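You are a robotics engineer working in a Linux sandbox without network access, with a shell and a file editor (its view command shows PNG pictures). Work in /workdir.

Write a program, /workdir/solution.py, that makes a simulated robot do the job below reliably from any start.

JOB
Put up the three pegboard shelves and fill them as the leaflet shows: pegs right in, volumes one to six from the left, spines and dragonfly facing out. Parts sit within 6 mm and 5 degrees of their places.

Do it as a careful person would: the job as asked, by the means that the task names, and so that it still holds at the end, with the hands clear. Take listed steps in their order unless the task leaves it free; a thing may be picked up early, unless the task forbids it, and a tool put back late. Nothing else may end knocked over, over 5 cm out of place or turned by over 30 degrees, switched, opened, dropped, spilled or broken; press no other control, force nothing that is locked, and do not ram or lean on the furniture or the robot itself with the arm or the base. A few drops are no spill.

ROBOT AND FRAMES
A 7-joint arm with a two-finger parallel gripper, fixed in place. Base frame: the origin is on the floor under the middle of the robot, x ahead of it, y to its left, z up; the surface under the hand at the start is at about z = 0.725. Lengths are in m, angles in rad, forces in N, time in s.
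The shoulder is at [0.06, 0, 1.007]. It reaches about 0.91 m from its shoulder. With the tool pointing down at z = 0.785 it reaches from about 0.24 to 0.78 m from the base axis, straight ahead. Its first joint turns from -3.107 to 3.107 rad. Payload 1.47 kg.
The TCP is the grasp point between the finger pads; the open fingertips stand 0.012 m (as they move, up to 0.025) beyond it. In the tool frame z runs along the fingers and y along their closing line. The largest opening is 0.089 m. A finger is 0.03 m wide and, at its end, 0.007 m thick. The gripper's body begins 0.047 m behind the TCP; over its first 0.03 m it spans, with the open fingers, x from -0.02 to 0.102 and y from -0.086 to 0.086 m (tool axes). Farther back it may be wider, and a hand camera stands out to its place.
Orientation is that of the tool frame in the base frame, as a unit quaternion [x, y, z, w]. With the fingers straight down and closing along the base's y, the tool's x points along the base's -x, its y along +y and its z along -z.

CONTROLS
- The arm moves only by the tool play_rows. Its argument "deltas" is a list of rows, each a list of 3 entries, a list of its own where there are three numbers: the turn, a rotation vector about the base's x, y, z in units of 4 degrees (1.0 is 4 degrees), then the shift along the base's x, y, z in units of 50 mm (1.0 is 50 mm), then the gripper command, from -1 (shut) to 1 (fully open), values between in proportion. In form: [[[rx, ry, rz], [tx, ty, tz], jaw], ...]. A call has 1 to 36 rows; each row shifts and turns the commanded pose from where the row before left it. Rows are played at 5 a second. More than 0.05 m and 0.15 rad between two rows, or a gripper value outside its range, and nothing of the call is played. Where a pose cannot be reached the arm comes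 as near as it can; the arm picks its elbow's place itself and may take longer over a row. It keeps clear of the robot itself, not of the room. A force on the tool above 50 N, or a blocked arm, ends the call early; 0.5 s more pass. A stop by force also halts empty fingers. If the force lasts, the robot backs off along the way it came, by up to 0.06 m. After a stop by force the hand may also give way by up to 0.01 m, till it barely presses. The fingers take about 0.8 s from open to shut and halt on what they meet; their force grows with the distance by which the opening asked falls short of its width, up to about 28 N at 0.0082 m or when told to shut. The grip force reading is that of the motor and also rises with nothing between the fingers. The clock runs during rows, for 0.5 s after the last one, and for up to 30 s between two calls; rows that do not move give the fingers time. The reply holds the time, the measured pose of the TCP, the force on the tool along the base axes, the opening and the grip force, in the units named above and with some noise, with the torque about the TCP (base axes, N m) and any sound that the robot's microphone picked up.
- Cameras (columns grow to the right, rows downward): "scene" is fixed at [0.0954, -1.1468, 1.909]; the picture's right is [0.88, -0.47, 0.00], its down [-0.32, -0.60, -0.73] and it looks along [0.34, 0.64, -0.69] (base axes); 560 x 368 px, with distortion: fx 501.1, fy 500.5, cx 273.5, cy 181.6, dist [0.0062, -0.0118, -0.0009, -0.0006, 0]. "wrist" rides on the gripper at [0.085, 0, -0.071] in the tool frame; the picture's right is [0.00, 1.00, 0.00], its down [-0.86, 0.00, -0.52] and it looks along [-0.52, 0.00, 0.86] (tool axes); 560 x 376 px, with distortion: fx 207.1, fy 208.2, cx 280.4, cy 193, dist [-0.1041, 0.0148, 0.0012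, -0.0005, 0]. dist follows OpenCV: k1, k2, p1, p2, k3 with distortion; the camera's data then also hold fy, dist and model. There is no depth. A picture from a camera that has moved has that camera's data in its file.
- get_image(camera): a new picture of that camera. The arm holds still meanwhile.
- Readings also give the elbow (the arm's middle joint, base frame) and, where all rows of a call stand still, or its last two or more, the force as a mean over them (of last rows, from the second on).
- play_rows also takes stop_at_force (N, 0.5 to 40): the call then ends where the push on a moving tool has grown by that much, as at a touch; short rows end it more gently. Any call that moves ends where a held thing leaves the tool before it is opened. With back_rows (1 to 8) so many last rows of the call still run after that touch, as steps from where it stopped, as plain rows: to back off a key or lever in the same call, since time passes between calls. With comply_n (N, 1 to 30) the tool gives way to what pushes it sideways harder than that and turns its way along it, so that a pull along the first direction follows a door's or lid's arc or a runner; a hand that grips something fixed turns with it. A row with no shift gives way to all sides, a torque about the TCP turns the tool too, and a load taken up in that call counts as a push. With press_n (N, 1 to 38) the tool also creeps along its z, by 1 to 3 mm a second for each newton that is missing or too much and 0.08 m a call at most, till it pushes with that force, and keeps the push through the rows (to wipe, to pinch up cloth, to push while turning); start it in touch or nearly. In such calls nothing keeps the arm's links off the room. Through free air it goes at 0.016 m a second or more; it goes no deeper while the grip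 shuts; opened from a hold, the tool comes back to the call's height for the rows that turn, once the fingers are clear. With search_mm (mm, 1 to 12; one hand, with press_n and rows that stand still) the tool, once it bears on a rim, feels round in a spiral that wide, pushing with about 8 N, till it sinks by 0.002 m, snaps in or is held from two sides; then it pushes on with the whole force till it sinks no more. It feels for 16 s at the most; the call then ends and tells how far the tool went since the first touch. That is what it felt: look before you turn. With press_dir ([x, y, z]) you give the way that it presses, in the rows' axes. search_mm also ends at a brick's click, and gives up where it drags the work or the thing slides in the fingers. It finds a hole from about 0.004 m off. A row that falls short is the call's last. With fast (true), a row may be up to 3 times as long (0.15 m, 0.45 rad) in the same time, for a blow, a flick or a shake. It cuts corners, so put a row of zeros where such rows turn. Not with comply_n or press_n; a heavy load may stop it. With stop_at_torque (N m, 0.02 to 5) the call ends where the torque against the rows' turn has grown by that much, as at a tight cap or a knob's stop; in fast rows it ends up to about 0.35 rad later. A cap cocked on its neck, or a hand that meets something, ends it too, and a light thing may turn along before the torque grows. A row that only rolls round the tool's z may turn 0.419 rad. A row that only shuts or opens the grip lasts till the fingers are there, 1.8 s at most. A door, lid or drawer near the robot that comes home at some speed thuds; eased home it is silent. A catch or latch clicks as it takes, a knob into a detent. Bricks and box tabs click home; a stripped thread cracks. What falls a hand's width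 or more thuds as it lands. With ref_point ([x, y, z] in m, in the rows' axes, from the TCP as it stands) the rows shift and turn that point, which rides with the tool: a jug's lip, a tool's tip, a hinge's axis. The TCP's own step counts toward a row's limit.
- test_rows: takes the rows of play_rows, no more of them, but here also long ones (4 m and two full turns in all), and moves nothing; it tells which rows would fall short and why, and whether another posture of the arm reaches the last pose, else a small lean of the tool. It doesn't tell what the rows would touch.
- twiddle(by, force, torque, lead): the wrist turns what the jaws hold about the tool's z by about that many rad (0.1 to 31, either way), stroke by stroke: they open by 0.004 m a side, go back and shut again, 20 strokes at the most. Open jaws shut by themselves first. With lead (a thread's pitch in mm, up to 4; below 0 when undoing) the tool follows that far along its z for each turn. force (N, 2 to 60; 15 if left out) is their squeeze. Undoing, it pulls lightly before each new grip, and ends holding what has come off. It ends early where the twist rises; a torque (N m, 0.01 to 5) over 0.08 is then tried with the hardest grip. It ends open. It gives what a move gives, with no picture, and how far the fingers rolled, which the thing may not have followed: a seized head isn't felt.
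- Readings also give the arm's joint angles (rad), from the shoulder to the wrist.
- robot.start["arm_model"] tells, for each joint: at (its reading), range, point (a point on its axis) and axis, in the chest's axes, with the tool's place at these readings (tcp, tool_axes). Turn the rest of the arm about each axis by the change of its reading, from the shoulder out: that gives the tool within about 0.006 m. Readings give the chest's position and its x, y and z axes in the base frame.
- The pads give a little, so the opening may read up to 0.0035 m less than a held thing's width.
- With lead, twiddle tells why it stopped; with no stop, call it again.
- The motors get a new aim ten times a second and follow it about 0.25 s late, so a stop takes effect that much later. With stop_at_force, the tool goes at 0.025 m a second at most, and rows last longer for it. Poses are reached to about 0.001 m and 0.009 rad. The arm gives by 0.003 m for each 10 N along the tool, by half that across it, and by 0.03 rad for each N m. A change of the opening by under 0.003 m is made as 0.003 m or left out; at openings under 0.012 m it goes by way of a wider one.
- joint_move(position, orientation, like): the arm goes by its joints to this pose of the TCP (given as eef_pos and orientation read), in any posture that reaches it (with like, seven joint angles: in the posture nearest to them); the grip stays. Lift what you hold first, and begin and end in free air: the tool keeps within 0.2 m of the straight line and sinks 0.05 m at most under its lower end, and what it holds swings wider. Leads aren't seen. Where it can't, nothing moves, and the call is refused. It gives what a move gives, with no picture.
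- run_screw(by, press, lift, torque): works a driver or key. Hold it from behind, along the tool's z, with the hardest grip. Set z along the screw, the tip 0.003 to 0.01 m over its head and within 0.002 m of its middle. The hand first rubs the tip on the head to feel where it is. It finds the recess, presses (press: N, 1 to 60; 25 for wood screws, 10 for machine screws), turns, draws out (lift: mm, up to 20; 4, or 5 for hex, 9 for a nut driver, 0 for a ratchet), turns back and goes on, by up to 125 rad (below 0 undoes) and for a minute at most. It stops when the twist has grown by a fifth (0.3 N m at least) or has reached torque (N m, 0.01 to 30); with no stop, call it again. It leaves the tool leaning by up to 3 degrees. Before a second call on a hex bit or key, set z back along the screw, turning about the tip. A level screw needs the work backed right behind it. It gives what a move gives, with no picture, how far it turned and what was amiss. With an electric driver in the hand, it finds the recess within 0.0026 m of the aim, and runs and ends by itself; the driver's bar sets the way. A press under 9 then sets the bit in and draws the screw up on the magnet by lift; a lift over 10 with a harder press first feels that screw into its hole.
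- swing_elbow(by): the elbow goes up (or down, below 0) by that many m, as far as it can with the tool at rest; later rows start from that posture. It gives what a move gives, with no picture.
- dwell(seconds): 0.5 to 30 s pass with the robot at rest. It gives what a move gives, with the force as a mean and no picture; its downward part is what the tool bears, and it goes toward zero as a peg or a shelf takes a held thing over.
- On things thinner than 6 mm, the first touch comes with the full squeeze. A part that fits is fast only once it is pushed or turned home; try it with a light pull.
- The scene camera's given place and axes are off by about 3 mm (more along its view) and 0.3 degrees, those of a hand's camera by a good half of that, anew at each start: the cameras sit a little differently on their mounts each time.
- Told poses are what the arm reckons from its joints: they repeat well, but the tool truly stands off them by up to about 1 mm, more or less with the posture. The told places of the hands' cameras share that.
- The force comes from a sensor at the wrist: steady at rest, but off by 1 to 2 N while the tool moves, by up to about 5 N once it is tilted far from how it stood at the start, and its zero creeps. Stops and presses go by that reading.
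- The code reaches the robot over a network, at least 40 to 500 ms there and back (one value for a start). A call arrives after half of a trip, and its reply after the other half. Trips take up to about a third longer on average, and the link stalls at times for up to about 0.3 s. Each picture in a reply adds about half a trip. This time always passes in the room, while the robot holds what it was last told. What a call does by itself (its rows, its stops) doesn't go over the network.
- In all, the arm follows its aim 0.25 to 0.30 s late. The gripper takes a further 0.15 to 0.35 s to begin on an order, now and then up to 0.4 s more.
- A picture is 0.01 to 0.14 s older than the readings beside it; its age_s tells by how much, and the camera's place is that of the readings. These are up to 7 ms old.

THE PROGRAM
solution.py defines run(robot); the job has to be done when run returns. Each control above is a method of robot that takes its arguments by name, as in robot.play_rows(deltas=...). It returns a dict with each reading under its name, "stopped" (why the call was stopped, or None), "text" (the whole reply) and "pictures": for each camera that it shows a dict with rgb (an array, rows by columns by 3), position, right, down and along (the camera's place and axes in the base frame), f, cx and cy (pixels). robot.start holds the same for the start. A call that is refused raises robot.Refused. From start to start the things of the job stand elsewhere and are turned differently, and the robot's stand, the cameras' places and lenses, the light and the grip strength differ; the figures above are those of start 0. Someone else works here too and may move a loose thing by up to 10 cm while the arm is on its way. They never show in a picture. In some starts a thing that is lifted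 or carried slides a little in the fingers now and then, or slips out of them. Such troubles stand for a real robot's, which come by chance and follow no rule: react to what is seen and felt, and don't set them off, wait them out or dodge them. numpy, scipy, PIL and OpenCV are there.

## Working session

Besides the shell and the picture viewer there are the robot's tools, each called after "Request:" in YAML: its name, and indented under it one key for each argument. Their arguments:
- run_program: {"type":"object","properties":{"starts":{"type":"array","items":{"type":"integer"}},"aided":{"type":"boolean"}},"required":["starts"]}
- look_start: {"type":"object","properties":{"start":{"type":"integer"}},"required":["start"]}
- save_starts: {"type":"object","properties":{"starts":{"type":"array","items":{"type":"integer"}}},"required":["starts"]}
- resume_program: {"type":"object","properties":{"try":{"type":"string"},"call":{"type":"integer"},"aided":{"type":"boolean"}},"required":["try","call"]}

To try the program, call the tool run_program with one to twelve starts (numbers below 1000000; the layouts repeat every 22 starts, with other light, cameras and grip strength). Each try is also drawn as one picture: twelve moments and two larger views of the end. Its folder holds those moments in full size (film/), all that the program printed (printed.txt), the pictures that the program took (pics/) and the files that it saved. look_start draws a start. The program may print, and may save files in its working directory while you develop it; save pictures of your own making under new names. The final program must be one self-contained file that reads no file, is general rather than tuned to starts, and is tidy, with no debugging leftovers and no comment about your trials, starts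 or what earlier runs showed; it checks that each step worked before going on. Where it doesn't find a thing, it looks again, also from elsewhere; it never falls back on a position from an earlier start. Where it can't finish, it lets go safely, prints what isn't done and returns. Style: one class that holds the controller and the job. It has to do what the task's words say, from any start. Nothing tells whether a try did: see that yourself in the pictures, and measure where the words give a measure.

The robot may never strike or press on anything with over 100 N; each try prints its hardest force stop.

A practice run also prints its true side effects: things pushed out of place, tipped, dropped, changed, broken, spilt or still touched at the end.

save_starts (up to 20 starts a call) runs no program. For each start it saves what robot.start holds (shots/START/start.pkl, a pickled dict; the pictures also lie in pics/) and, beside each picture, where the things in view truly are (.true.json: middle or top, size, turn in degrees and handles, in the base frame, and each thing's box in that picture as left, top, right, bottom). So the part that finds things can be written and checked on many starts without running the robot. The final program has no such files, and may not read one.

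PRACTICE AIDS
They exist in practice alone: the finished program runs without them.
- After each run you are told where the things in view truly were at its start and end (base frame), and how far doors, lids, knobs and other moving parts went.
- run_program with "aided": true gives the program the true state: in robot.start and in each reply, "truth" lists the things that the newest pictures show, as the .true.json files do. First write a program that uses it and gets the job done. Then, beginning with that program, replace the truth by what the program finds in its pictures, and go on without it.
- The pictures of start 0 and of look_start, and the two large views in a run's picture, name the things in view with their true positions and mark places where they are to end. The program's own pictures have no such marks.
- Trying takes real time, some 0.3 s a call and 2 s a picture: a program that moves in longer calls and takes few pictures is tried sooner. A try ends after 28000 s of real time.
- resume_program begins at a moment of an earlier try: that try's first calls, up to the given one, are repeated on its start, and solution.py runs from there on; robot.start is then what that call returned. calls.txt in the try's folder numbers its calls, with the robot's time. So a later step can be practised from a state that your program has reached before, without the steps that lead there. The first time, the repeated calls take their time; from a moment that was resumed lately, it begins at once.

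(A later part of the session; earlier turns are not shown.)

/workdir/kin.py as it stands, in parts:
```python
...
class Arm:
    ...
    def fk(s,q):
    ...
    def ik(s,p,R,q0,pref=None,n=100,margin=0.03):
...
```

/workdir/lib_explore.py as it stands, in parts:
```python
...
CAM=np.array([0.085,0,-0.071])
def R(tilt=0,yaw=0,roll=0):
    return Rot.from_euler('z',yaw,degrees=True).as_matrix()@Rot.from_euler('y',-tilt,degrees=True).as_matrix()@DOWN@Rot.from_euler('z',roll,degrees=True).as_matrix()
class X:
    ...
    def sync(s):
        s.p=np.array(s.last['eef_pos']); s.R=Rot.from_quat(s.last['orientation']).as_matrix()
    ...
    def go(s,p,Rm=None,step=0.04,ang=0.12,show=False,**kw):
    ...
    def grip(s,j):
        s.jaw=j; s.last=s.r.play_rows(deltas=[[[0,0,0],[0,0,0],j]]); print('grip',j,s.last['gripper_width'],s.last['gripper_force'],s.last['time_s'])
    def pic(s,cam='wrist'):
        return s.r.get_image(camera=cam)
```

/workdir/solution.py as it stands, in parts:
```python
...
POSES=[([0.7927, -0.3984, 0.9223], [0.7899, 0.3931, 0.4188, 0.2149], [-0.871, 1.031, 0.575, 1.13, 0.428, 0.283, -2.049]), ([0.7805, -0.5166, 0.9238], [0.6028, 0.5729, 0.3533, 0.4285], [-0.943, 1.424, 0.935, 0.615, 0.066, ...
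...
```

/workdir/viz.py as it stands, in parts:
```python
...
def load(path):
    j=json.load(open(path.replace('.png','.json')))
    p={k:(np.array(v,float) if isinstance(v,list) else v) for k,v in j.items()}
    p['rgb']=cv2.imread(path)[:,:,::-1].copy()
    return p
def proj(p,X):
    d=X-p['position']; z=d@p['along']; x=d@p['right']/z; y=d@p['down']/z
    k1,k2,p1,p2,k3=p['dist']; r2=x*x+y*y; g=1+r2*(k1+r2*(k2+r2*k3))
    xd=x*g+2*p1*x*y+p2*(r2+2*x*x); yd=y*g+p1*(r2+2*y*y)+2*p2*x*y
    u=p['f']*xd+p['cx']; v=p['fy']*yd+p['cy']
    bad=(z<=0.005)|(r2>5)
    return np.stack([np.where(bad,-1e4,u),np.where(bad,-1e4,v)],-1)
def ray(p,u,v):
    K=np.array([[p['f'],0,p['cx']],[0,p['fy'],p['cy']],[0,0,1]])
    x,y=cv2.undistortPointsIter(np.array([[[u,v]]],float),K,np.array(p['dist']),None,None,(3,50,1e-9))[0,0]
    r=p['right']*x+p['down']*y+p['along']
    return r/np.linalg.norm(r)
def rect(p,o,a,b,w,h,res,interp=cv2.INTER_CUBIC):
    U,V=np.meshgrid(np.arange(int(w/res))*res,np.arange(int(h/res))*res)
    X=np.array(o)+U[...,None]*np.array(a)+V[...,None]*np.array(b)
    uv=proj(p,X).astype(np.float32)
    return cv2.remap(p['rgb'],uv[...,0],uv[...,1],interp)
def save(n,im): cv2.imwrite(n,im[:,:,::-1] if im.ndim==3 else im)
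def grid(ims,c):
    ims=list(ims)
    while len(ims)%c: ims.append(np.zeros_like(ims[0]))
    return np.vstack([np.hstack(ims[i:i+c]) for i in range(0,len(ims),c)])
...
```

View /workdir/tmp/a.png

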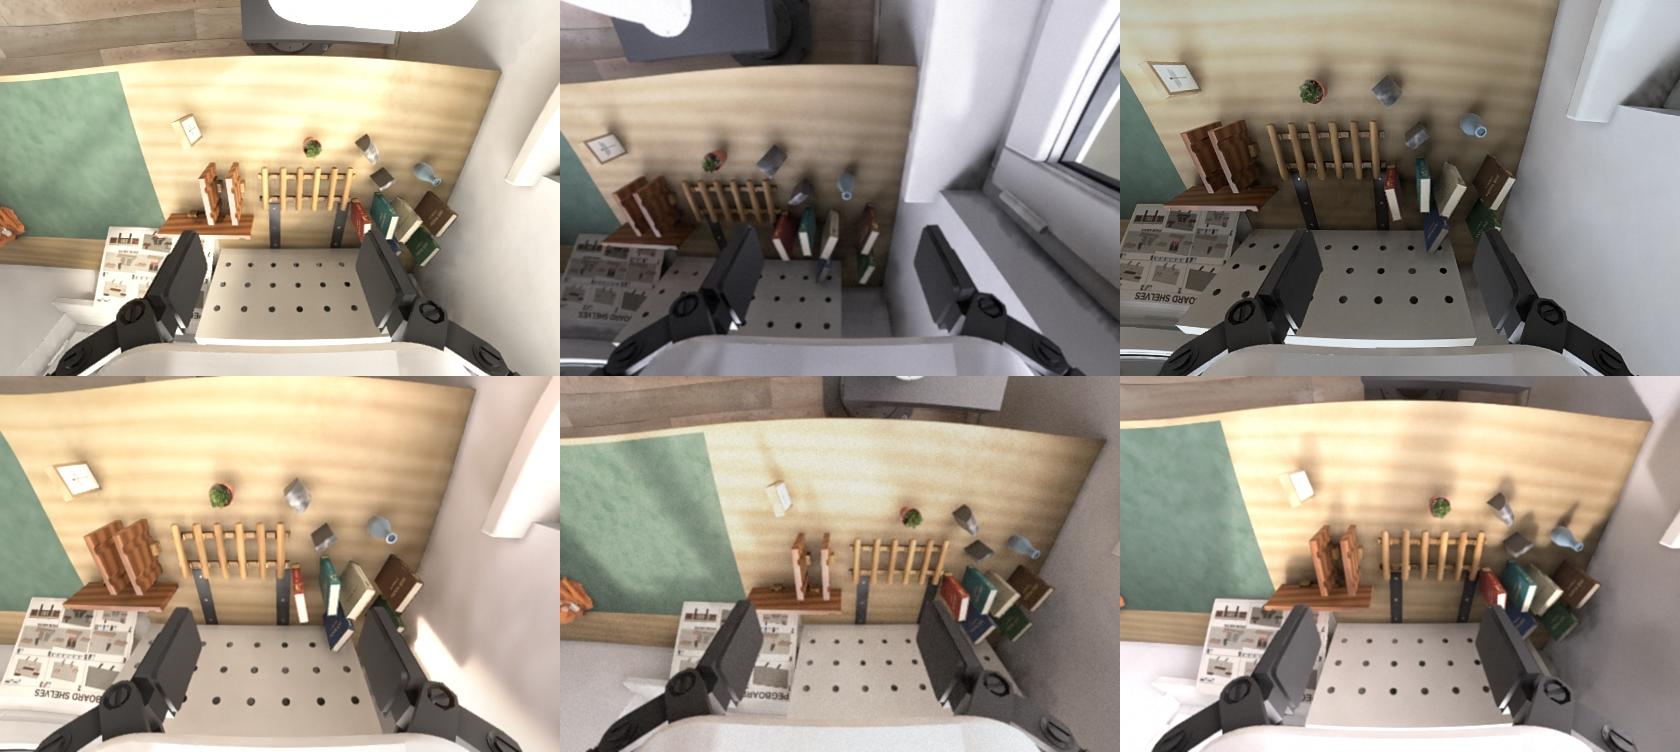

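```bash
cd /workdir; cat > plan_leaf.py <<'E'
from kin import *
from lib_explore import R,CAM
import viz
np.set_printoptions(precision=3,suppress=True,linewidth=150)
a=Arm(pickle.load(open('shots/73/start.pkl','rb')))
dn=np.array([-0.643,0,-0.766]); n=np.array([-0.766,0,0.643]); o=np.array([0.724,-0.278,0.7325]); tl=o-0.3*dn
rng=np.random.default_rng(0)
res=[]
pts=np.array([[sx*.015,sy*.052,.013] for sx in (1,-1) for sy in (1,-1)]+[[-0.025,.086,-.047],[-0.025,-.086,-.047],[0.025,.086,-.047],[0.025,-.086,-.047],[0.105,.025,-.05],[0.105,-.025,-.05],[-.07,0,-.11],[.05,0,-.25],[-.05,0,-.25],[0,.05,-.2],[0,-.05,-.2]])
cr=np.array([0,1,0.]);cd=np.array([-.855,0,-.518]);ca=np.array([-.518,0,.855])
def cam(p,Rm): return dict(position=p+Rm@CAM,right=Rm@cr,down=Rm@cd,along=Rm@ca,f=207.1,fy=208.2,cx=280.4,cy=193,dist=[-0.1041,0.0148,0,0,0])
def score(v,tg,hw,hh):
    Rm=R(*v[:3]); p=v[3:]/1000
    W=p+pts@Rm.T
    if ((W-o)@n).min()<0.014 or W[:,2].min()<0.745: return None
    if ((W[:,1]>-0.45)&(W[:,0]<0.695)&(W[:,2]<0.86)).any(): return None
    if ((W[:,1]>-0.28)&(W[:,0]>0.80)).any(): return None
    c=cam(p,Rm)
    Q=np.array([tg+[0,i*hw,0]+dn*j*hh for i in(-1,0,1) for j in (-1,1)])
    uv=viz.proj(c,Q)
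    if uv[:,0].min()<5 or uv[:,0].max()>555 or uv[:,1].min()<5 or uv[:,1].max()>228: return None
    d1=(viz.proj(c,Q+[0,1e-3,0])-uv); d2=(viz.proj(c,Q+dn*1e-3)-uv)
    s=np.linalg.svd(np.stack([d1,d2],1),compute_uv=False)[:,1]
    return np.mean(s)*.5+.5*s.min()
for (A,B,hw,hh) in [(.075,.075,.05,.03),(.208,.08,.05,.03),(.342,.08,.05,.03),(.342,.17,.06,.03),(.208,.17,.06,.03),(.075,.17,.05,.03),(.075,.262,.045,.027),(.208,.25,.06,.035),(.17,.24,.02,.02),(.208,.255,.03,.02),(.25,.237,.02,.02),(.342,.25,.063,.018),(.30,.25,.02,.015),(.342,.25,.03,.015),(.385,.25,.02,.015)]:
    tg=tl+[0,-A,0]+dn*B
    best=None
    def ok(v,q0):
        q,e=a.ik(v[3:]/1000,R(*v[:3]),q0,n=40,margin=0.12)
        if e>0 or q[3]<0.55: return None
        P=a.fk(q)[2]
        if P[4,2]<0.93 or P[3,2]<1.0: return None
        return q
    for k in range(3000):
        ang=[rng.uniform(10,75),rng.uniform(-60,20),rng.uniform(-180,180)]; Rm=R(*ang)
        al=Rm@(ca-cd*rng.uniform(0,.6)); al/=np.linalg.norm(al)
        v=np.r_[ang,(tg-al*rng.uniform(.09,.2)-Rm@CAM)*1000]
        s=score(v,tg,hw,hh)
        if s is None or (best and s<best[0]): continue
        q=ok(v,[-0.7,0.9,0,1.0,0,0.6,np.radians(((ang[2])%360)-180)*.9])
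        if q is not None: best=(s,v,q)
    for k in range(3000):
        v=best[1]+rng.normal(size=6)*rng.choice([1,3,8])
        s=score(v,tg,hw,hh)
        if s is None or s<best[0]: continue
        q=ok(v,best[2])
        if q is not None: best=(s,v,q)
    print(A,B,round(best[0],2),best[1],best[2])
    res.append(((best[1][3:]/1000).round(4).tolist(),Rot.from_matrix(R(*best[1][:3])).as_quat().round(4).tolist(),best[2].round(3).tolist()))
open('tmp/leaf_poses.txt','w').write(repr(res))
E
time python3 plan_leaf.py; cat shots/73/pics/000_scene.json
```

```text
0.075 0.075 1.85 [  40.068    3.975 -173.9    799.052 -338.911  871.049] [-0.763  1.061  0.491  1.064  0.009  0.502 -0.603]
0.208 0.08 1.81 [  55.81    -0.554 -174.801  790.921 -468.646  856.944] [-0.866  1.464  0.825  0.554 -0.058  0.517 -0.901]
0.342 0.08 1.33 [  69.787   -7.483 -143.092  783.373 -513.505  908.138] [-0.986  1.524  1.162  0.638 -0.214  0.295 -0.423]
0.342 0.17 1.35 [  54.494  -19.752 -143.181  735.859 -558.879  832.357] [-0.888  1.441  0.541  0.609  0.06   0.299 -0.109]
0.208 0.17 1.75 [  37.861    0.389  184.07   739.829 -469.699  798.77 ] [-0.837  1.329  0.428  0.695  0.093  0.669 -0.825]
0.075 0.17 1.85 [  62.836    0.109    0.791  828.853 -355.342  904.829] [-0.911  1.199  0.83   1.131  0.169  0.092  2.091]
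0.075 0.262 1.63 [  29.584   -0.08    -0.137  797.246 -352.682  869.085] [-0.586  1.175  0.236  0.689  0.053  0.837  2.571]
0.208 0.25 1.7 [  52.503   -2.88    -4.907  778.935 -480.838  845.002] [-0.828  1.419  0.589  0.563  0.161  0.526  2.059]
0.17 0.24 2.22 [  44.499  -34.263   59.136  730.988 -519.913  807.7  ] [-0.717  1.232  0.101  0.927 -0.041  0.211 -2.197]
0.208 0.255 2.24 [  62.415    9.926   -0.472  773.51  -457.818  848.635] [-0.963  1.416  0.803  0.696  0.342  0.594  1.688]
0.25 0.237 2.28 [  52.886   18.96   -85.366  732.988 -452.181  795.932] [-1.008  1.451  0.792  0.675  0.146  0.79   0.226]
0.342 0.25 1.54 [  26.059  -26.867  -90.271  694.427 -518.635  779.677] [-0.701  1.358 -0.022  0.572  0.175  0.775  1.237]
0.3 0.25 2.05 [  61.365   -9.239  -51.288  764.617 -520.285  844.229] [-0.94   1.472  0.82   0.655  0.091  0.304  1.155]
0.342 0.25 1.81 [  47.547  -17.442  -85.098  745.373 -528.032  807.656] [-0.818  1.427  0.4    0.6    0.095  0.403  0.978]
0.385 0.25 1.63 [  60.593   -5.725  -95.526  719.    -554.333  834.975] [-1.096  1.486  0.947  0.717 -0.007  0.409  0.295]
{"position": [0.114, -0.7165, 1.7193], "right": [0.7381, -0.6747, 0.0], "down": [-0.478, -0.523, -0.7057], "along": [0.4761, 0.5209, -0.7086], "f": 421.3, "cx": 273.5, "cy": 181.6, "fy": 420.8, "dist": [0.0062, -0.0118, -0.0009, -0.0006, 0], "model": "radial", "age_s": 0.05}
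real	0m28.223s
user	0m28.109s
sys	0m0.039s
```

```bash
cd /workdir; cat > plan_look.py <<'E'
from kin import *
from lib_explore import R,CAM
np.set_printoptions(precision=3,suppress=True,linewidth=150)
a=Arm(pickle.load(open('shots/73/start.pkl','rb')))
rng=np.random.default_rng(0)
pts=np.array([[sx*.015,sy*.052,.013] for sx in (1,-1) for sy in (1,-1)]+[[-0.025,.086,-.047],[-0.025,-.086,-.047],[0.025,.086,-.047],[0.025,-.086,-.047],[0.105,.025,-.05],[0.105,-.025,-.05],[-.07,0,-.11],[.05,0,-.25],[-.05,0,-.25],[0,.05,-.2],[0,-.05,-.2]])
cd=np.array([-.855,0,-.518]);ca=np.array([-.518,0,.855])
def height(W):
    h=np.full(len(W),0.745)
    h[(W[:,0]>0.33)&(W[:,1]>0.0)]=0.83
    h[(W[:,0]>0.45)&(W[:,0]<.65)&(W[:,1]>-0.12)&(W[:,1]<0.0)]=0.775
    h[(W[:,0]>0.3)&(W[:,1]<-0.12)]=0.835
    h[(W[:,0]>0.44)&(W[:,0]<0.7)&(W[:,1]<-0.12)]=0.855
    h[(W[:,0]>0.54)&(W[:,1]>0.16)]=0.875
    h[(W[:,0]>0.79)]=1.08
    h[(W[:,0]>0.70)&(W[:,1]<-0.25)]=1.0
    h[W[:,1]>0.5]=2
    h[(W[:,0]<0.22)]=0.95
    return h
def plan(tg,campos):
    tg=np.array(tg); campos=np.array(campos); best=None
    for k in range(4000):
        c=campos+rng.normal(size=3)*rng.choice([0.002,0.01,0.03])
        d=tg-c; d/=np.linalg.norm(d)
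        al=ca-cd*rng.uniform(0,.6); al/=np.linalg.norm(al)
        Rm=(Rot.from_rotvec(d*rng.uniform(-np.pi,np.pi))*Rot.align_vectors([d],[al])[0]).as_matrix()
        p=c-Rm@CAM; W=p+pts@Rm.T
        if (W[:,2]<height(W)).any(): continue
        sc=np.linalg.norm(c-campos)+0.02*(1+Rm[2,2])
        if best and sc>best[0]: continue
        yaw=np.arctan2(Rm[1,0],Rm[0,0])
        q,e=a.ik(p,Rm,[np.arctan2(p[1],p[0]),0.2,0,1.5,0,1.3,-yaw*.9],n=50,margin=0.12)
        if e>0 or q[3]<0.6: continue
        P=a.fk(q)[2]
        if P[4,2]<0.97 or P[3,2]<1.05 or P[4,0]<0.2 or P[4,0]>0.75 or P[4,1]>0.45 or P[3,1]>0.35: continue
        best=(sc,p,Rm,q,c)
    if best is None: print('none',tg); return None
    print(tg,best[4],best[1],best[3])
    return (best[1].round(4).tolist(),Rot.from_matrix(best[2]).as_quat().round(4).tolist(),best[3].round(3).tolist())
V=[([.54,-.21,.83],[.54,-.21,.95]),([.54,-.175,.78],[.54,-.03,.86]),([.54,-.245,.78],[.53,-.39,.88]),([.54,-.21,.78],[.38,-.19,.88]),
([.66,-.28,.83],[.66,-.28,.96]),([.66,-.2,.78],[.76,-.12,.88]),([.66,-.36,.78],[.53,-.39,.89]),
([.55,.03,.74],[.55,.03,.87]),([.5,.0,.74],[.39,-.03,.82]),([.6,.0,.74],[.7,-.03,.83]),
([.82,.03,.87],[.68,.03,.88]),([.82,.03,.79],[.7,.03,.83]),([.82,.03,.87],[.55,.03,.98]),
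([.62,.27,.8],[.46,.27,.9]),([.63,.2,.79],[.62,.05,.85]),([.61,.44,.8],[.47,.4,.9]),([.68,.33,.85],[.66,.33,1.0]),([.74,.33,.8],[.72,.17,.95]),([.74,.44,.8],[.62,.38,.96]),
([.511,.262,.77],[.42,.2,.87]),([.511,.262,.77],[.511,.262,.93]),([.42,.18,.77],[.33,.12,.87]),([.42,.18,.77],[.42,.18,.92]),([.42,.18,.77],[.46,.05,.84]),
([.41,.04,.77],[.41,.04,.92]),([.41,.04,.76],[.38,-.08,.82]),([.49,.38,.77],[.49,.38,.93]),([.49,.38,.77],[.36,.34,.87]),([.37,-.24,.77],[.37,-.24,.92]),([.37,-.24,.77],[.33,-.1,.84]),([.37,-.24,.77],[.42,-.37,.86])]
res=[plan(*v) for v in V]
open('tmp/look_poses.txt','w').write(repr([r for r in res if r]))
E
python3 - <<'E'
from viz import *
p=load('shots/73/pics/000_wrist.png')
for nm,u,v,z in [('frame',55,76,.77),('plant',191,91,.78),('bookend',267,90,.77),('vase',353,126,.76)]:
    r=ray(p,u,v); print(nm,p['position']+r*(z-p['position'][2])/r[2])
E
```

```text
frame [ 0.35347297 -0.2806984   0.77      ]
plant [0.40502587 0.03420051 0.78      ]
bookend [0.40742209 0.19020965 0.77      ]
vase [0.48164247 0.38416071 0.76      ]
```

```bash
cd /workdir; sed -i 's/(\[.37,-.24,.77\],\[.37,-.24,.92\]),(\[.37,-.24,.77\],\[.33,-.1,.84\]),(\[.37,-.24,.77\],\[.42,-.37,.86\])/([.353,-.28,.77],[.353,-.28,.92]),([.353,-.28,.77],[.37,-.14,.85]),([.353,-.28,.77],[.33,-.42,.86])/; s/h\[(W\[:,0\]>0.3)&(W\[:,1\]<-0.12)\]=0.835/h[(W[:,0]>0.28)\&(W[:,1]<-0.12)]=0.835/' plan_look.py; time python3 plan_look.py
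cat lib_explore.py > solution.py; echo "POSES=$(cat tmp/leaf_poses.txt)" >> solution.py; echo "LOOK=$(cat tmp/look_poses.txt)" >> solution.py; cat >> solution.py <<'E'
def run(robot):
    x=X(robot)
    n=np.array([-0.766,0,0.643])
    def jm(p,quat,like):
        try:
            x.last=robot.joint_move(position=list(map(float,p)),orientation=list(map(float,quat)),like=like); x.sync()
            print('jm',x.last['eef_pos'],x.last['joint angles'],x.last['stopped'],x.last['time_s']); return True
        except robot.Refused as e: print('refused',e); return False
    home=lambda: jm([0.45,-0.1,1.2],Rot.from_matrix(R(0,0,180)).as_quat(),[0,0,0,1.5,0,1.5,0])
    home()
    for p,quat,q in POSES:
        p=np.array(p); off=n*0.14+[0,0.03,0.06]
        if not jm(p+off,quat,q): continue
        x.go(p,Rot.from_quat(quat).as_matrix())
        x.go(p,Rot.from_quat(quat).as_matrix())
        x.pic()
        x.go(p+[-0.0013,0.0011,0.0004]); x.pic()
        x.go(p+off)
    home()
    for p,quat,q in LOOK:
        p=np.array(p); hi=np.array([min(p[0],0.6),min(p[1],0.3),1.12])
        if not jm(hi,quat,q): continue
        x.go([p[0],p[1],max(p[2],1.0)] if p[0]<0.75 else p+[-.05,0,.1],Rot.from_quat(quat).as_matrix())
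        x.go(p,Rot.from_quat(quat).as_matrix())
        x.go(p,Rot.from_quat(quat).as_matrix())
        r=x.pic()
        print('T',[(t['name'],t['centre'],t['size'],t['yaw']) for t in r.get('truth',[]) if 'peg'!=t['name'][-3:] and 'board' not in t['name'][-5:] and 'volume' not in t['name']])
        x.go(p+[-0.02,0,.12]); x.go(hi)
    home()
    sc=robot.start['pictures']['scene']
    c=sc['position']+sc['along']*0.48+sc['down']*0.02
    for roll in (0,90,180):
        # tool z along the picture's right
        z=sc['right']; y=sc['along']; xx=np.cross(y,z)
        Rm=np.stack([xx,y,z],1)@Rot.from_euler('z',roll,degrees=True).as_matrix()
        if jm(c+z*0.12,Rot.from_matrix(Rm).as_quat(),None or [-1,0,0,1,0,0,0]):
            x.pic('scene')
            if roll==90:
                for j in (0,-0.5,-1): x.grip(j); x.grip(j); x.pic('scene'); x.pic()
                x.grip(1)
    home()
E
```

```text
[ 0.54 -0.21  0.83] [ 0.54 -0.21  0.95] [ 0.473 -0.259  0.877] [-0.574  0.16   0.005  2.125  0.032  0.844 -1.219]
[ 0.54  -0.175  0.78 ] [ 0.54  -0.028  0.861] [ 0.536 -0.137  0.879] [ 0.008  0.261  0.037  2.137 -1.042  1.093 -0.797]
[ 0.54  -0.245  0.78 ] [ 0.531 -0.386  0.886] [ 0.542 -0.277  0.897] [-0.799  0.788  0.039  1.202  0.554  1.71   0.839]
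[ 0.54 -0.21  0.78] [ 0.38  -0.188  0.879] [ 0.49  -0.2    0.877] [ 1.09  -0.222 -1.778  2.641 -0.841 -0.189 -2.934]
[ 0.66 -0.28  0.83] [ 0.66 -0.28  0.96] [ 0.677 -0.21   0.876] [-0.26   0.71  -0.021  1.302 -0.171  1.131  1.606]
[ 0.66 -0.2   0.78] [ 0.76  -0.119  0.88 ] [ 0.658 -0.146  0.848] [ 0.027  0.904 -0.052  1.137 -0.604  1.495  0.261]
[ 0.66 -0.36  0.78] [ 0.529 -0.39   0.89 ] [ 0.637 -0.369  0.88 ] [-0.823  0.611  0.187  1.61   0.651  0.652  1.81 ]
[0.55 0.03 0.74] [0.55 0.03 0.87] [ 0.547 -0.048  0.792] [-0.146  0.341  0.019  2.155  0.141  0.659 -1.773]
[0.5  0.   0.74] [ 0.389 -0.029  0.822] [ 0.496 -0.014  0.844] [ 1.576 -1.045 -1.63   2.856  0.56  -0.815  1.857]
[0.6  0.   0.74] [ 0.691 -0.042  0.855] [0.589 0.001 0.854] [-0.103  0.921  0.001  1.021  0.214  1.849  0.278]
[0.82 0.03 0.87] [0.675 0.029 0.892] [ 0.76  -0.002  0.956] [ 0.783  1.176 -1.221  1.97  -0.212 -1.047 -1.592]
[0.82 0.03 0.79] [ 0.676 -0.034  0.798] [0.746 0.016 0.868] [-0.293  0.614  0.204  1.937  2.469  0.847  0.037]
[0.82 0.03 0.87] [0.55  0.031 0.979] [0.66  0.034 0.974] [ 1.151  0.237 -1.084  2.175  0.328  0.22   2.934]
[0.62 0.27 0.8 ] [0.46  0.271 0.9  ] [0.571 0.267 0.9  ] [ 0.621  0.197 -0.139  2.192 -1.186  0.295 -1.523]
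[0.63 0.2  0.79] [0.618 0.044 0.866] [0.611 0.152 0.89 ] [-0.066  0.416  0.049  1.924  1.126  1.062  0.705]
[0.61 0.44 0.8 ] [0.469 0.399 0.902] [0.578 0.412 0.908] [ 1.088  0.448 -0.501  1.969 -0.861  0.052 -1.629]
[0.68 0.33 0.85] [0.66 0.33 1.  ] [0.587 0.325 0.916] [ 0.609  0.445 -0.037  1.635 -0.089  0.928  0.559]
[0.74 0.33 0.8 ] [0.719 0.17  0.951] [0.705 0.275 0.917] [0.28  0.58  0.063 1.538 0.499 0.677 1.22 ]
[0.74 0.44 0.8 ] [0.62  0.38  0.961] [0.72  0.387 0.915] [ 0.441  0.802  0.068  1.195  0.262  0.716 -2.624]
[0.511 0.262 0.77 ] [0.42  0.2   0.871] [0.503 0.272 0.884] [ 1.056  0.14  -0.44   2.242  2.665  0.053  0.386]
[0.511 0.262 0.77 ] [0.511 0.262 0.93 ] [0.43  0.262 0.855] [ 0.612  0.08   0.013  2.309 -0.044  0.713  0.654]
[0.42 0.18 0.77] [0.33  0.119 0.871] [0.416 0.188 0.858] [ 0.838 -0.201 -0.267  2.913  0.38  -0.177  2.587]
[0.42 0.18 0.77] [0.42 0.18 0.92] [0.35  0.226 0.848] [ 0.621 -0.146  0.048  2.582 -0.009  0.7    1.263]
[0.42 0.18 0.77] [0.473 0.06  0.862] [0.424 0.159 0.875] [ 0.139  0.126 -0.116  2.291  0.812  1.24   0.622]
[0.41 0.04 0.77] [0.41  0.041 0.919] [0.369 0.114 0.847] [ 0.322 -0.276  0.039  2.707 -0.004  0.712  1.417]
[0.41 0.04 0.76] [ 0.381 -0.08   0.82 ] [0.404 0.024 0.852] [-0.122  0.015 -0.341  2.603  1.084  1.176  0.533]
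[0.49 0.38 0.77] [0.49 0.38 0.93] [0.416 0.346 0.855] [ 0.781  0.204 -0.004  2.146 -0.02   0.746  0.369]
[0.49 0.38 0.77] [0.358 0.339 0.871] [0.468 0.353 0.865] [ 0.907  0.198 -0.295  2.286 -1.523  0.066 -1.035]
[ 0.353 -0.28   0.77 ] [ 0.353 -0.279  0.921] [ 0.338 -0.362  0.849] [-0.921  0.129  0.     2.252  0.011  0.766 -2.315]
[ 0.353 -0.28   0.77 ] [ 0.368 -0.147  0.87 ] [ 0.37  -0.258  0.871] [-0.542 -0.105  0.132  2.574 -1.063  0.813 -1.237]
[ 0.353 -0.28   0.77 ] [ 0.328 -0.412  0.871] [ 0.347 -0.304  0.861] [-0.967  0.304 -0.063  1.994  0.423  1.337  0.499]
real	0m16.972s
user	0m16.889s
sys	0m0.065s
```

Request:
run_program:
  starts: [73]
  aided: true

```text
start 73: the program ran to its end; ended at 513 s after 333 calls; force stops 0; side effects: none; picture: runs/007_start73/film.png
truly, at the start (base frame, m): oak peg middle [0.55, 0.158, 0.746], turned -90.0 degrees; oak peg middle [0.55, 0.112, 0.746], turned -90.0 degrees; short walnut board middle [0.54, -0.175, 0.783], turned 0.0 degrees; oak peg middle [0.55, 0.062, 0.746], turned -90.0 degrees; oak peg middle [0.55, 0.012, 0.746], turned -90.0 degrees; long walnut board middle [0.66, -0.28, 0.783], turned -90.0 degrees; oak peg middle [0.55, -0.038, 0.746], turned -90.0 degrees; oak peg middle [0.55, -0.092, 0.746], turned -90.0 degrees; short walnut board middle [0.54, -0.245, 0.783], turned 0.0 degrees; blue pocket volume middle [0.746, 0.316, 0.79], turned -111.0 degrees; green pocket volume middle [0.743, 0.449, 0.79], turned -107.0 degrees; red pocket volume middle [0.637, 0.205, 0.79], turned -79.0 degrees; cream pocket volume middle [0.628, 0.337, 0.79], turned -110.0 degrees; teal pocket volume middle [0.614, 0.274, 0.79], turned -87.0 degrees; brown pocket volume middle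 [0.609, 0.447, 0.79], turned -107.0 degrees; small black bookend middle [0.511, 0.262, 0.765], turned 40.0 degrees
truly, at the end (base frame, m): oak peg middle [0.55, 0.158, 0.746], turned -90.0 degrees; oak peg middle [0.55, 0.112, 0.746], turned -90.0 degrees; short walnut board middle [0.54, -0.175, 0.783], turned 0.0 degrees; oak peg middle [0.55, 0.062, 0.746], turned -90.0 degrees; oak peg middle [0.55, 0.012, 0.746], turned -90.0 degrees; long walnut board middle [0.66, -0.28, 0.783], turned -90.0 degrees; oak peg middle [0.55, -0.038, 0.746], turned -90.0 degrees; oak peg middle [0.55, -0.092, 0.746], turned -90.0 degrees; short walnut board middle [0.54, -0.245, 0.783], turned 0.0 degrees; blue pocket volume middle [0.746, 0.316, 0.79], turned -111.0 degrees; green pocket volume middle [0.743, 0.449, 0.79], turned -107.0 degrees; red pocket volume middle [0.637, 0.205, 0.79], turned -79.0 degrees; cream pocket volume middle [0.628, 0.337, 0.79], turned -110.0 degrees; teal pocket volume middle [0.614, 0.274, 0.79], turned -87.0 degrees; brown pocket volume middle [0.609, 0.447, 0.79], turned -107.0 degrees; small black bookend middle [0.511, 0.262, 0.765], turned 40.0 degrees
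rot err 0.11 [-0.859, -0.051, -0.059, 1.658, 0.003, 1.541, -2.304] [0.1, -0.1, 0.5] 463.3
jm [0.3703, -0.2578, 1.1197] [-0.223, -0.426, -0.068, 2.187, -0.77, 1.363, -1.777] None 465.0
go [ 0.37  -0.258  1.   ] -> [ 0.3698 -0.2585  0.9999] rot err 0.33 [-0.243, -0.361, -0.099, 2.445, -0.864, 1.108, -1.552] [-0.4, -0.3, -0.7] 466.5
go [ 0.37  -0.258  0.871] -> [ 0.3698 -0.2579  0.8719] rot err 0.12 [-0.283, -0.108, -0.124, 2.573, -1.084, 0.834, -1.223] [-0.5, -0.1, -0.4] 468.7
go [ 0.37  -0.258  0.871] -> [ 0.3698 -0.2579  0.871 ] rot err 0.12 [-0.283, -0.105, -0.124, 2.573, -1.087, 0.833, -1.22] [-0.4, -0.1, -0.6] 469.6
T [('small black bookend', [0.511, 0.262, 0.765], [0.04, 0.048, 0.08], 40.0)]
go [ 0.35  -0.258  0.991] -> [ 0.3503 -0.2572  0.9913] rot err 0.11 [-0.246, -0.424, -0.115, 2.52, -0.885, 1.089, -1.553] [-0.6, 0.0, -0.6] 471.4
go [ 0.37  -0.258  1.12 ] -> [ 0.369  -0.2585  1.1192] rot err 0.11 [-0.215, -0.431, -0.079, 2.19, -0.773, 1.361, -1.773] [-0.5, 0.2, -0.6] 473.6
jm [0.3473, -0.3038, 1.1205] [-1.477, 0.169, 0.473, 1.456, 0.358, 1.957, 0.81] None 477.4
go [ 0.347 -0.304  1.   ] -> [ 0.3469 -0.3031  0.9993] rot err 0.35 [-1.443, 0.164, 0.433, 1.796, 0.337, 1.648, 0.674] [-0.2, 0.4, 1.1] 479.1
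go [ 0.347 -0.304  0.861] -> [ 0.3471 -0.3042  0.861 ] rot err 0.04 [-1.468, 0.337, 0.48, 2.004, 0.274, 1.286, 0.618] [0.2, 0.5, 1.0] 480.8
go [ 0.347 -0.304  0.861] -> [ 0.3469 -0.3039  0.8608] rot err 0.19 [-1.468, 0.335, 0.48, 2.005, 0.276, 1.285, 0.618] [0.2, 0.5, 0.9] 481.6
T [('small black bookend', [0.511, 0.262, 0.765], [0.04, 0.048, 0.08], 40.0)]
go [ 0.327 -0.304  0.981] -> [ 0.3268 -0.3027  0.9813] rot err 0.0 [-1.496, 0.134, 0.445, 1.88, 0.33, 1.602, 0.627] [0.3, -0.2, 1.1] 483.4
go [ 0.347 -0.304  1.12 ] -> [ 0.3465 -0.3033  1.1199] rot err 0.11 [-1.44, 0.162, 0.426, 1.461, 0.365, 1.958, 0.798] [0.1, 0.6, 0.5] 484.9
jm [0.4497, -0.101, 1.2] [-0.223, -0.159, -0.024, 1.534, -0.005, 1.766, -0.246] None 487.2
jm [0.4212, -0.5576, 1.3655] [1.278, -0.391, -2.231, 1.112, -2.429, -0.372, -1.775] None 491.7
jm [0.4215, -0.5586, 1.3649] [-0.546, 0.449, -1.131, 1.22, -1.288, -0.845, -0.606] None 494.9
grip 0 0.0444 0.1 496.8
grip 0 0.0444 0.1 497.7
grip -0.5 0.0223 0.1 499.5
grip -0.5 0.0223 0.0 500.4
grip -1 0.0 20.7 502.4
grip -1 0.0 21.2 503.3
grip 1 0.0888 0.1 505.9
jm [0.4217, -0.5572, 1.3653] [-0.513, 0.482, -1.215, 1.211, -1.255, -0.88, 0.995] None 508.5
jm [0.45, -0.0993, 1.2] [-0.178, -0.159, -0.061, 1.534, -0.01, 1.768, -0.241] None 512.6
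```

```bash
cd /workdir; python3 - <<'E'
from viz import *
fs=sorted(glob.glob('runs/007_start73/pics/*wrist.png'))[1:]
print(len(fs),[f[-13:-10] for f in fs]); print(sorted(glob.glob('runs/007_start73/pics/*scene.png')))
save('tmp/a.png',grid([cv2.resize(load(f)['rgb'],None,fx=.75,fy=.75,interpolation=cv2.INTER_AREA) for f in fs[:30:2]],4))
E
grep -c refused runs/007_start73/printed.txt; grep '^T' runs/007_start73/printed.txt | tr ')' '\n' | sed 's/^[T ,[]*//' | sort | uniq -c
```

```text
62 ['006', '009', '015', '017', '023', '025', '032', '034', '040', '042', '048', '051', '057', '059', '065', '067', '074', '076', '082', '084', '091', '093', '099', '101', '107', '109', '115', '118', '123', '126', '134', '142', '151', '159', '167', '175', '183', '191', '200', '208', '215', '223', '231', '239', '246', '254', '262', '269', '277', '284', '292', '299', '307', '314', '321', '329', '336', '344', '351', '363', '367', '371']
['runs/007_start73/pics/000_scene.png', 'runs/007_start73/pics/357_scene.png', 'runs/007_start73/pics/359_scene.png', 'runs/007_start73/pics/362_scene.png', 'runs/007_start73/pics/366_scene.png', 'runs/007_start73/pics/370_scene.png', 'runs/007_start73/pics/374_scene.png']
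2
     29 ('small black bookend', [0.511, 0.262, 0.765], [0.04, 0.048, 0.08], 40.0
     29 ]
```

View /workdir/tmp/a.png

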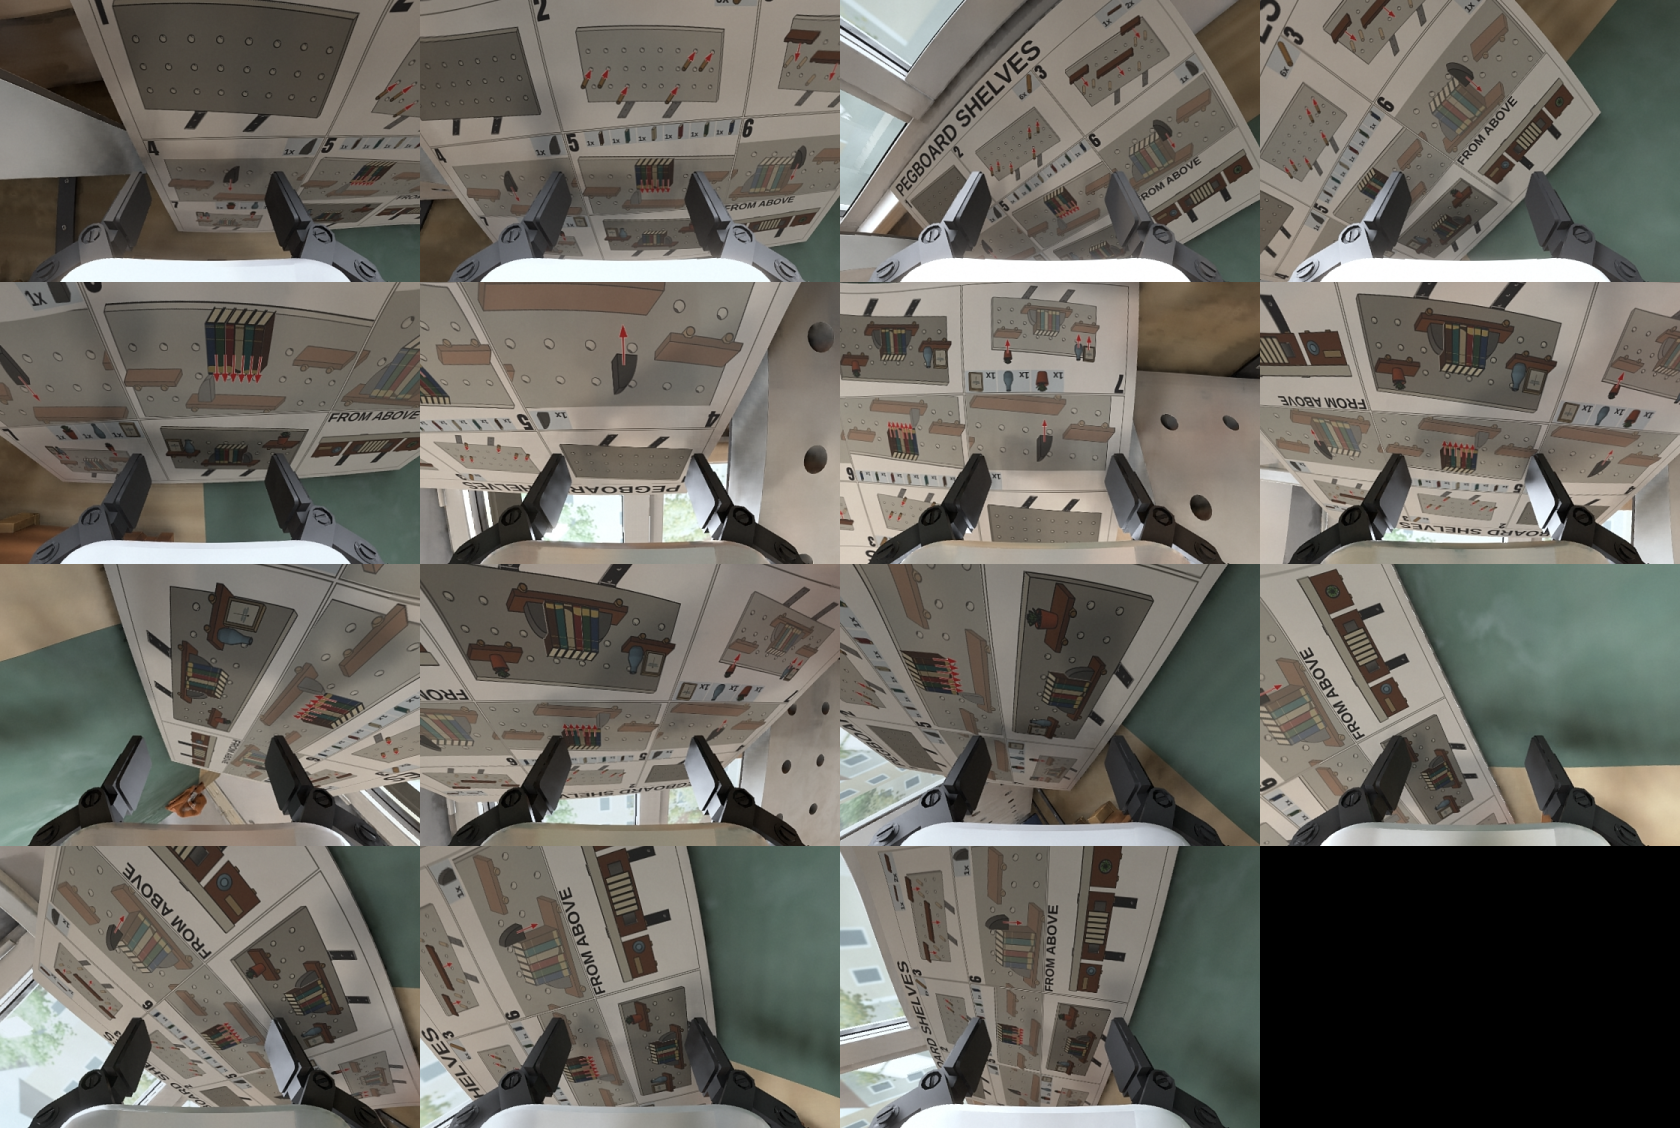

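```bash
cd /workdir; cat > leaf_stack.py <<'E'
from viz import *
from scipy.optimize import least_squares
from scipy.spatial.transform import Rotation as Rot
fs=sorted(glob.glob('runs/007_start73/pics/*wrist.png'))[1:31]
P=[load(f) for f in fs]
mask=np.zeros((376,560),np.uint8); mask[2:226,2:-2]=255; mask[:330,215:345]=255; mask[:2]=0; mask[2:300,2:110]=255; mask[2:300,450:-2]=255
def plane(v):
    R=Rot.from_rotvec(v[3:6]).as_matrix(); a=R@[0,-1,0]; b=R@[-0.643,0,-0.766]
    return np.array([0.724,-0.278,0.7325])+v[:3]-0.3*b,a,b
def adj(p,v):
    q=dict(p); M=np.stack([p['right'],p['down'],p['along']],1)
    q['position']=p['position']+M@v[:3]; M=M@Rot.from_rotvec(v[3:]).as_matrix()
    q['right'],q['down'],q['along']=M.T; return q
res=0.0004
sift=cv2.SIFT_create(contrastThreshold=0.02)
F=[]
for p in P[::2]:
    o,a,b=plane(np.zeros(6))
    im=rect(p,o,a,b,.42,.3,res); m=rect(dict(p,rgb=mask),o,a,b,.42,.3,res,cv2.INTER_NEAREST)
    k,d=sift.detectAndCompute(cv2.cvtColor(im,cv2.COLOR_RGB2GRAY),cv2.erode(m,np.ones((15,15))))
    xy=np.array([x.pt for x in k])*res
    uv=proj(p,o+xy[:,:1]*a+xy[:,1:]*b)
    rays=np.array([ray(p,*u) for u in uv])@np.stack([p['right'],p['down'],p['along']],1)
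    F.append((xy,d,rays,p))
M=[]
for i in range(len(F)):
    for j in range(i):
        ms=[m for m,n in cv2.BFMatcher().knnMatch(F[i][1],F[j][1],2) if m.distance<.7*n.distance and np.linalg.norm(F[i][0][m.queryIdx]-F[j][0][m.trainIdx])<.02]
        if len(ms)>8: M.append((i,j,[m.queryIdx for m in ms],[m.trainIdx for m in ms]))
def hit(p,rays,pl):
    o,a,b=pl; n=np.cross(a,b); r=rays@np.stack([p['right'],p['down'],p['along']]); t=((o-p['position'])@n)/(r@n)
    X=p['position']+r*t[:,None]-o; return np.stack([X@a,X@b],1)
def f(v):
    pl=plane(v[:6]); H=[hit(adj(x[3],v[6:12]),x[2],pl) for x in F]
    return np.r_[np.concatenate([(H[i][A]-H[j][B]).ravel() for i,j,A,B in M])*1000,v*10]
r=least_squares(f,np.zeros(12),loss='cauchy',f_scale=.4); print(r.x.round(4),np.median(np.abs(r.fun)))
import pickle; pickle.dump((plane(r.x[:6]),[adj(p,r.x[6:]) for p in P],mask),open('tmp/leaf.pkl','wb'))
E
python3 leaf_stack.py; cat > leaf_stack2.py <<'E'
from viz import *
import pickle
(o,a,b),P,mask=pickle.load(open('tmp/leaf.pkl','rb'))
def stack(A,B,w,h,res,n=6):
    oo=o+a*A+b*B; L=[]
    for p in P:
        m=rect(dict(p,rgb=mask),oo,a,b,w,h,res*4,cv2.INTER_NEAREST)
        c=oo+a*w/2+b*h/2; uv=proj(p,np.array([c,c+a*1e-3,c+b*1e-3])); s=np.linalg.svd(uv[1:]-uv[0],compute_uv=False)[1]
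        if m.mean()>250: L.append((s,p))
    L.sort(key=lambda x:-x[0]); L=L[:n]; print([round(l[0],2) for l in L])
    ims=[rect(p,oo,a,b,w,h,res,cv2.INTER_LANCZOS4).astype(np.float32) for s,p in L]
    def hp(x): x=np.log(x.mean(2)+5); return cv2.GaussianBlur(x,(0,0),2)-cv2.GaussianBlur(x,(0,0),15)
    acc=0;W=0
    for (s,p),im in zip(L,ims):
        try: _,H=cv2.findTransformECC(hp(ims[0]),hp(im),np.eye(3,dtype=np.float32),cv2.MOTION_HOMOGRAPHY,(3,60,1e-6),None,1)
        except cv2.error: continue
        im=cv2.warpPerspective(im,H,im.shape[1::-1],flags=cv2.INTER_CUBIC|cv2.WARP_INVERSE_MAP,borderMode=cv2.BORDER_REPLICATE)
        im=im/np.percentile(im.reshape(-1,3),90,axis=0); acc=acc+im*s**3; W+=s**3
    im=acc/W
    im=im+0.9*(im-cv2.GaussianBlur(im,(0,0),0.0005/res))
    return (np.clip(im,0,1.05)**0.7*240).astype(np.uint8)
if __name__=='__main__':
    save('tmp/above.png',stack(.275,.225,.132,.06,0.00008))
    save('tmp/final.png',stack(.146,.208,.128,.085,0.00008))
E
python3 leaf_stack2.py
```

```text
[ 0.0005 -0.     -0.0004  0.0521 -0.001  -0.0528  0.0018 -0.0001  0.0007
 -0.0011  0.0008  0.0017] 0.178313802465066
[np.float64(1.51), np.float64(0.33), np.float64(0.33)]
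[np.float64(1.3), np.float64(1.3)]
```

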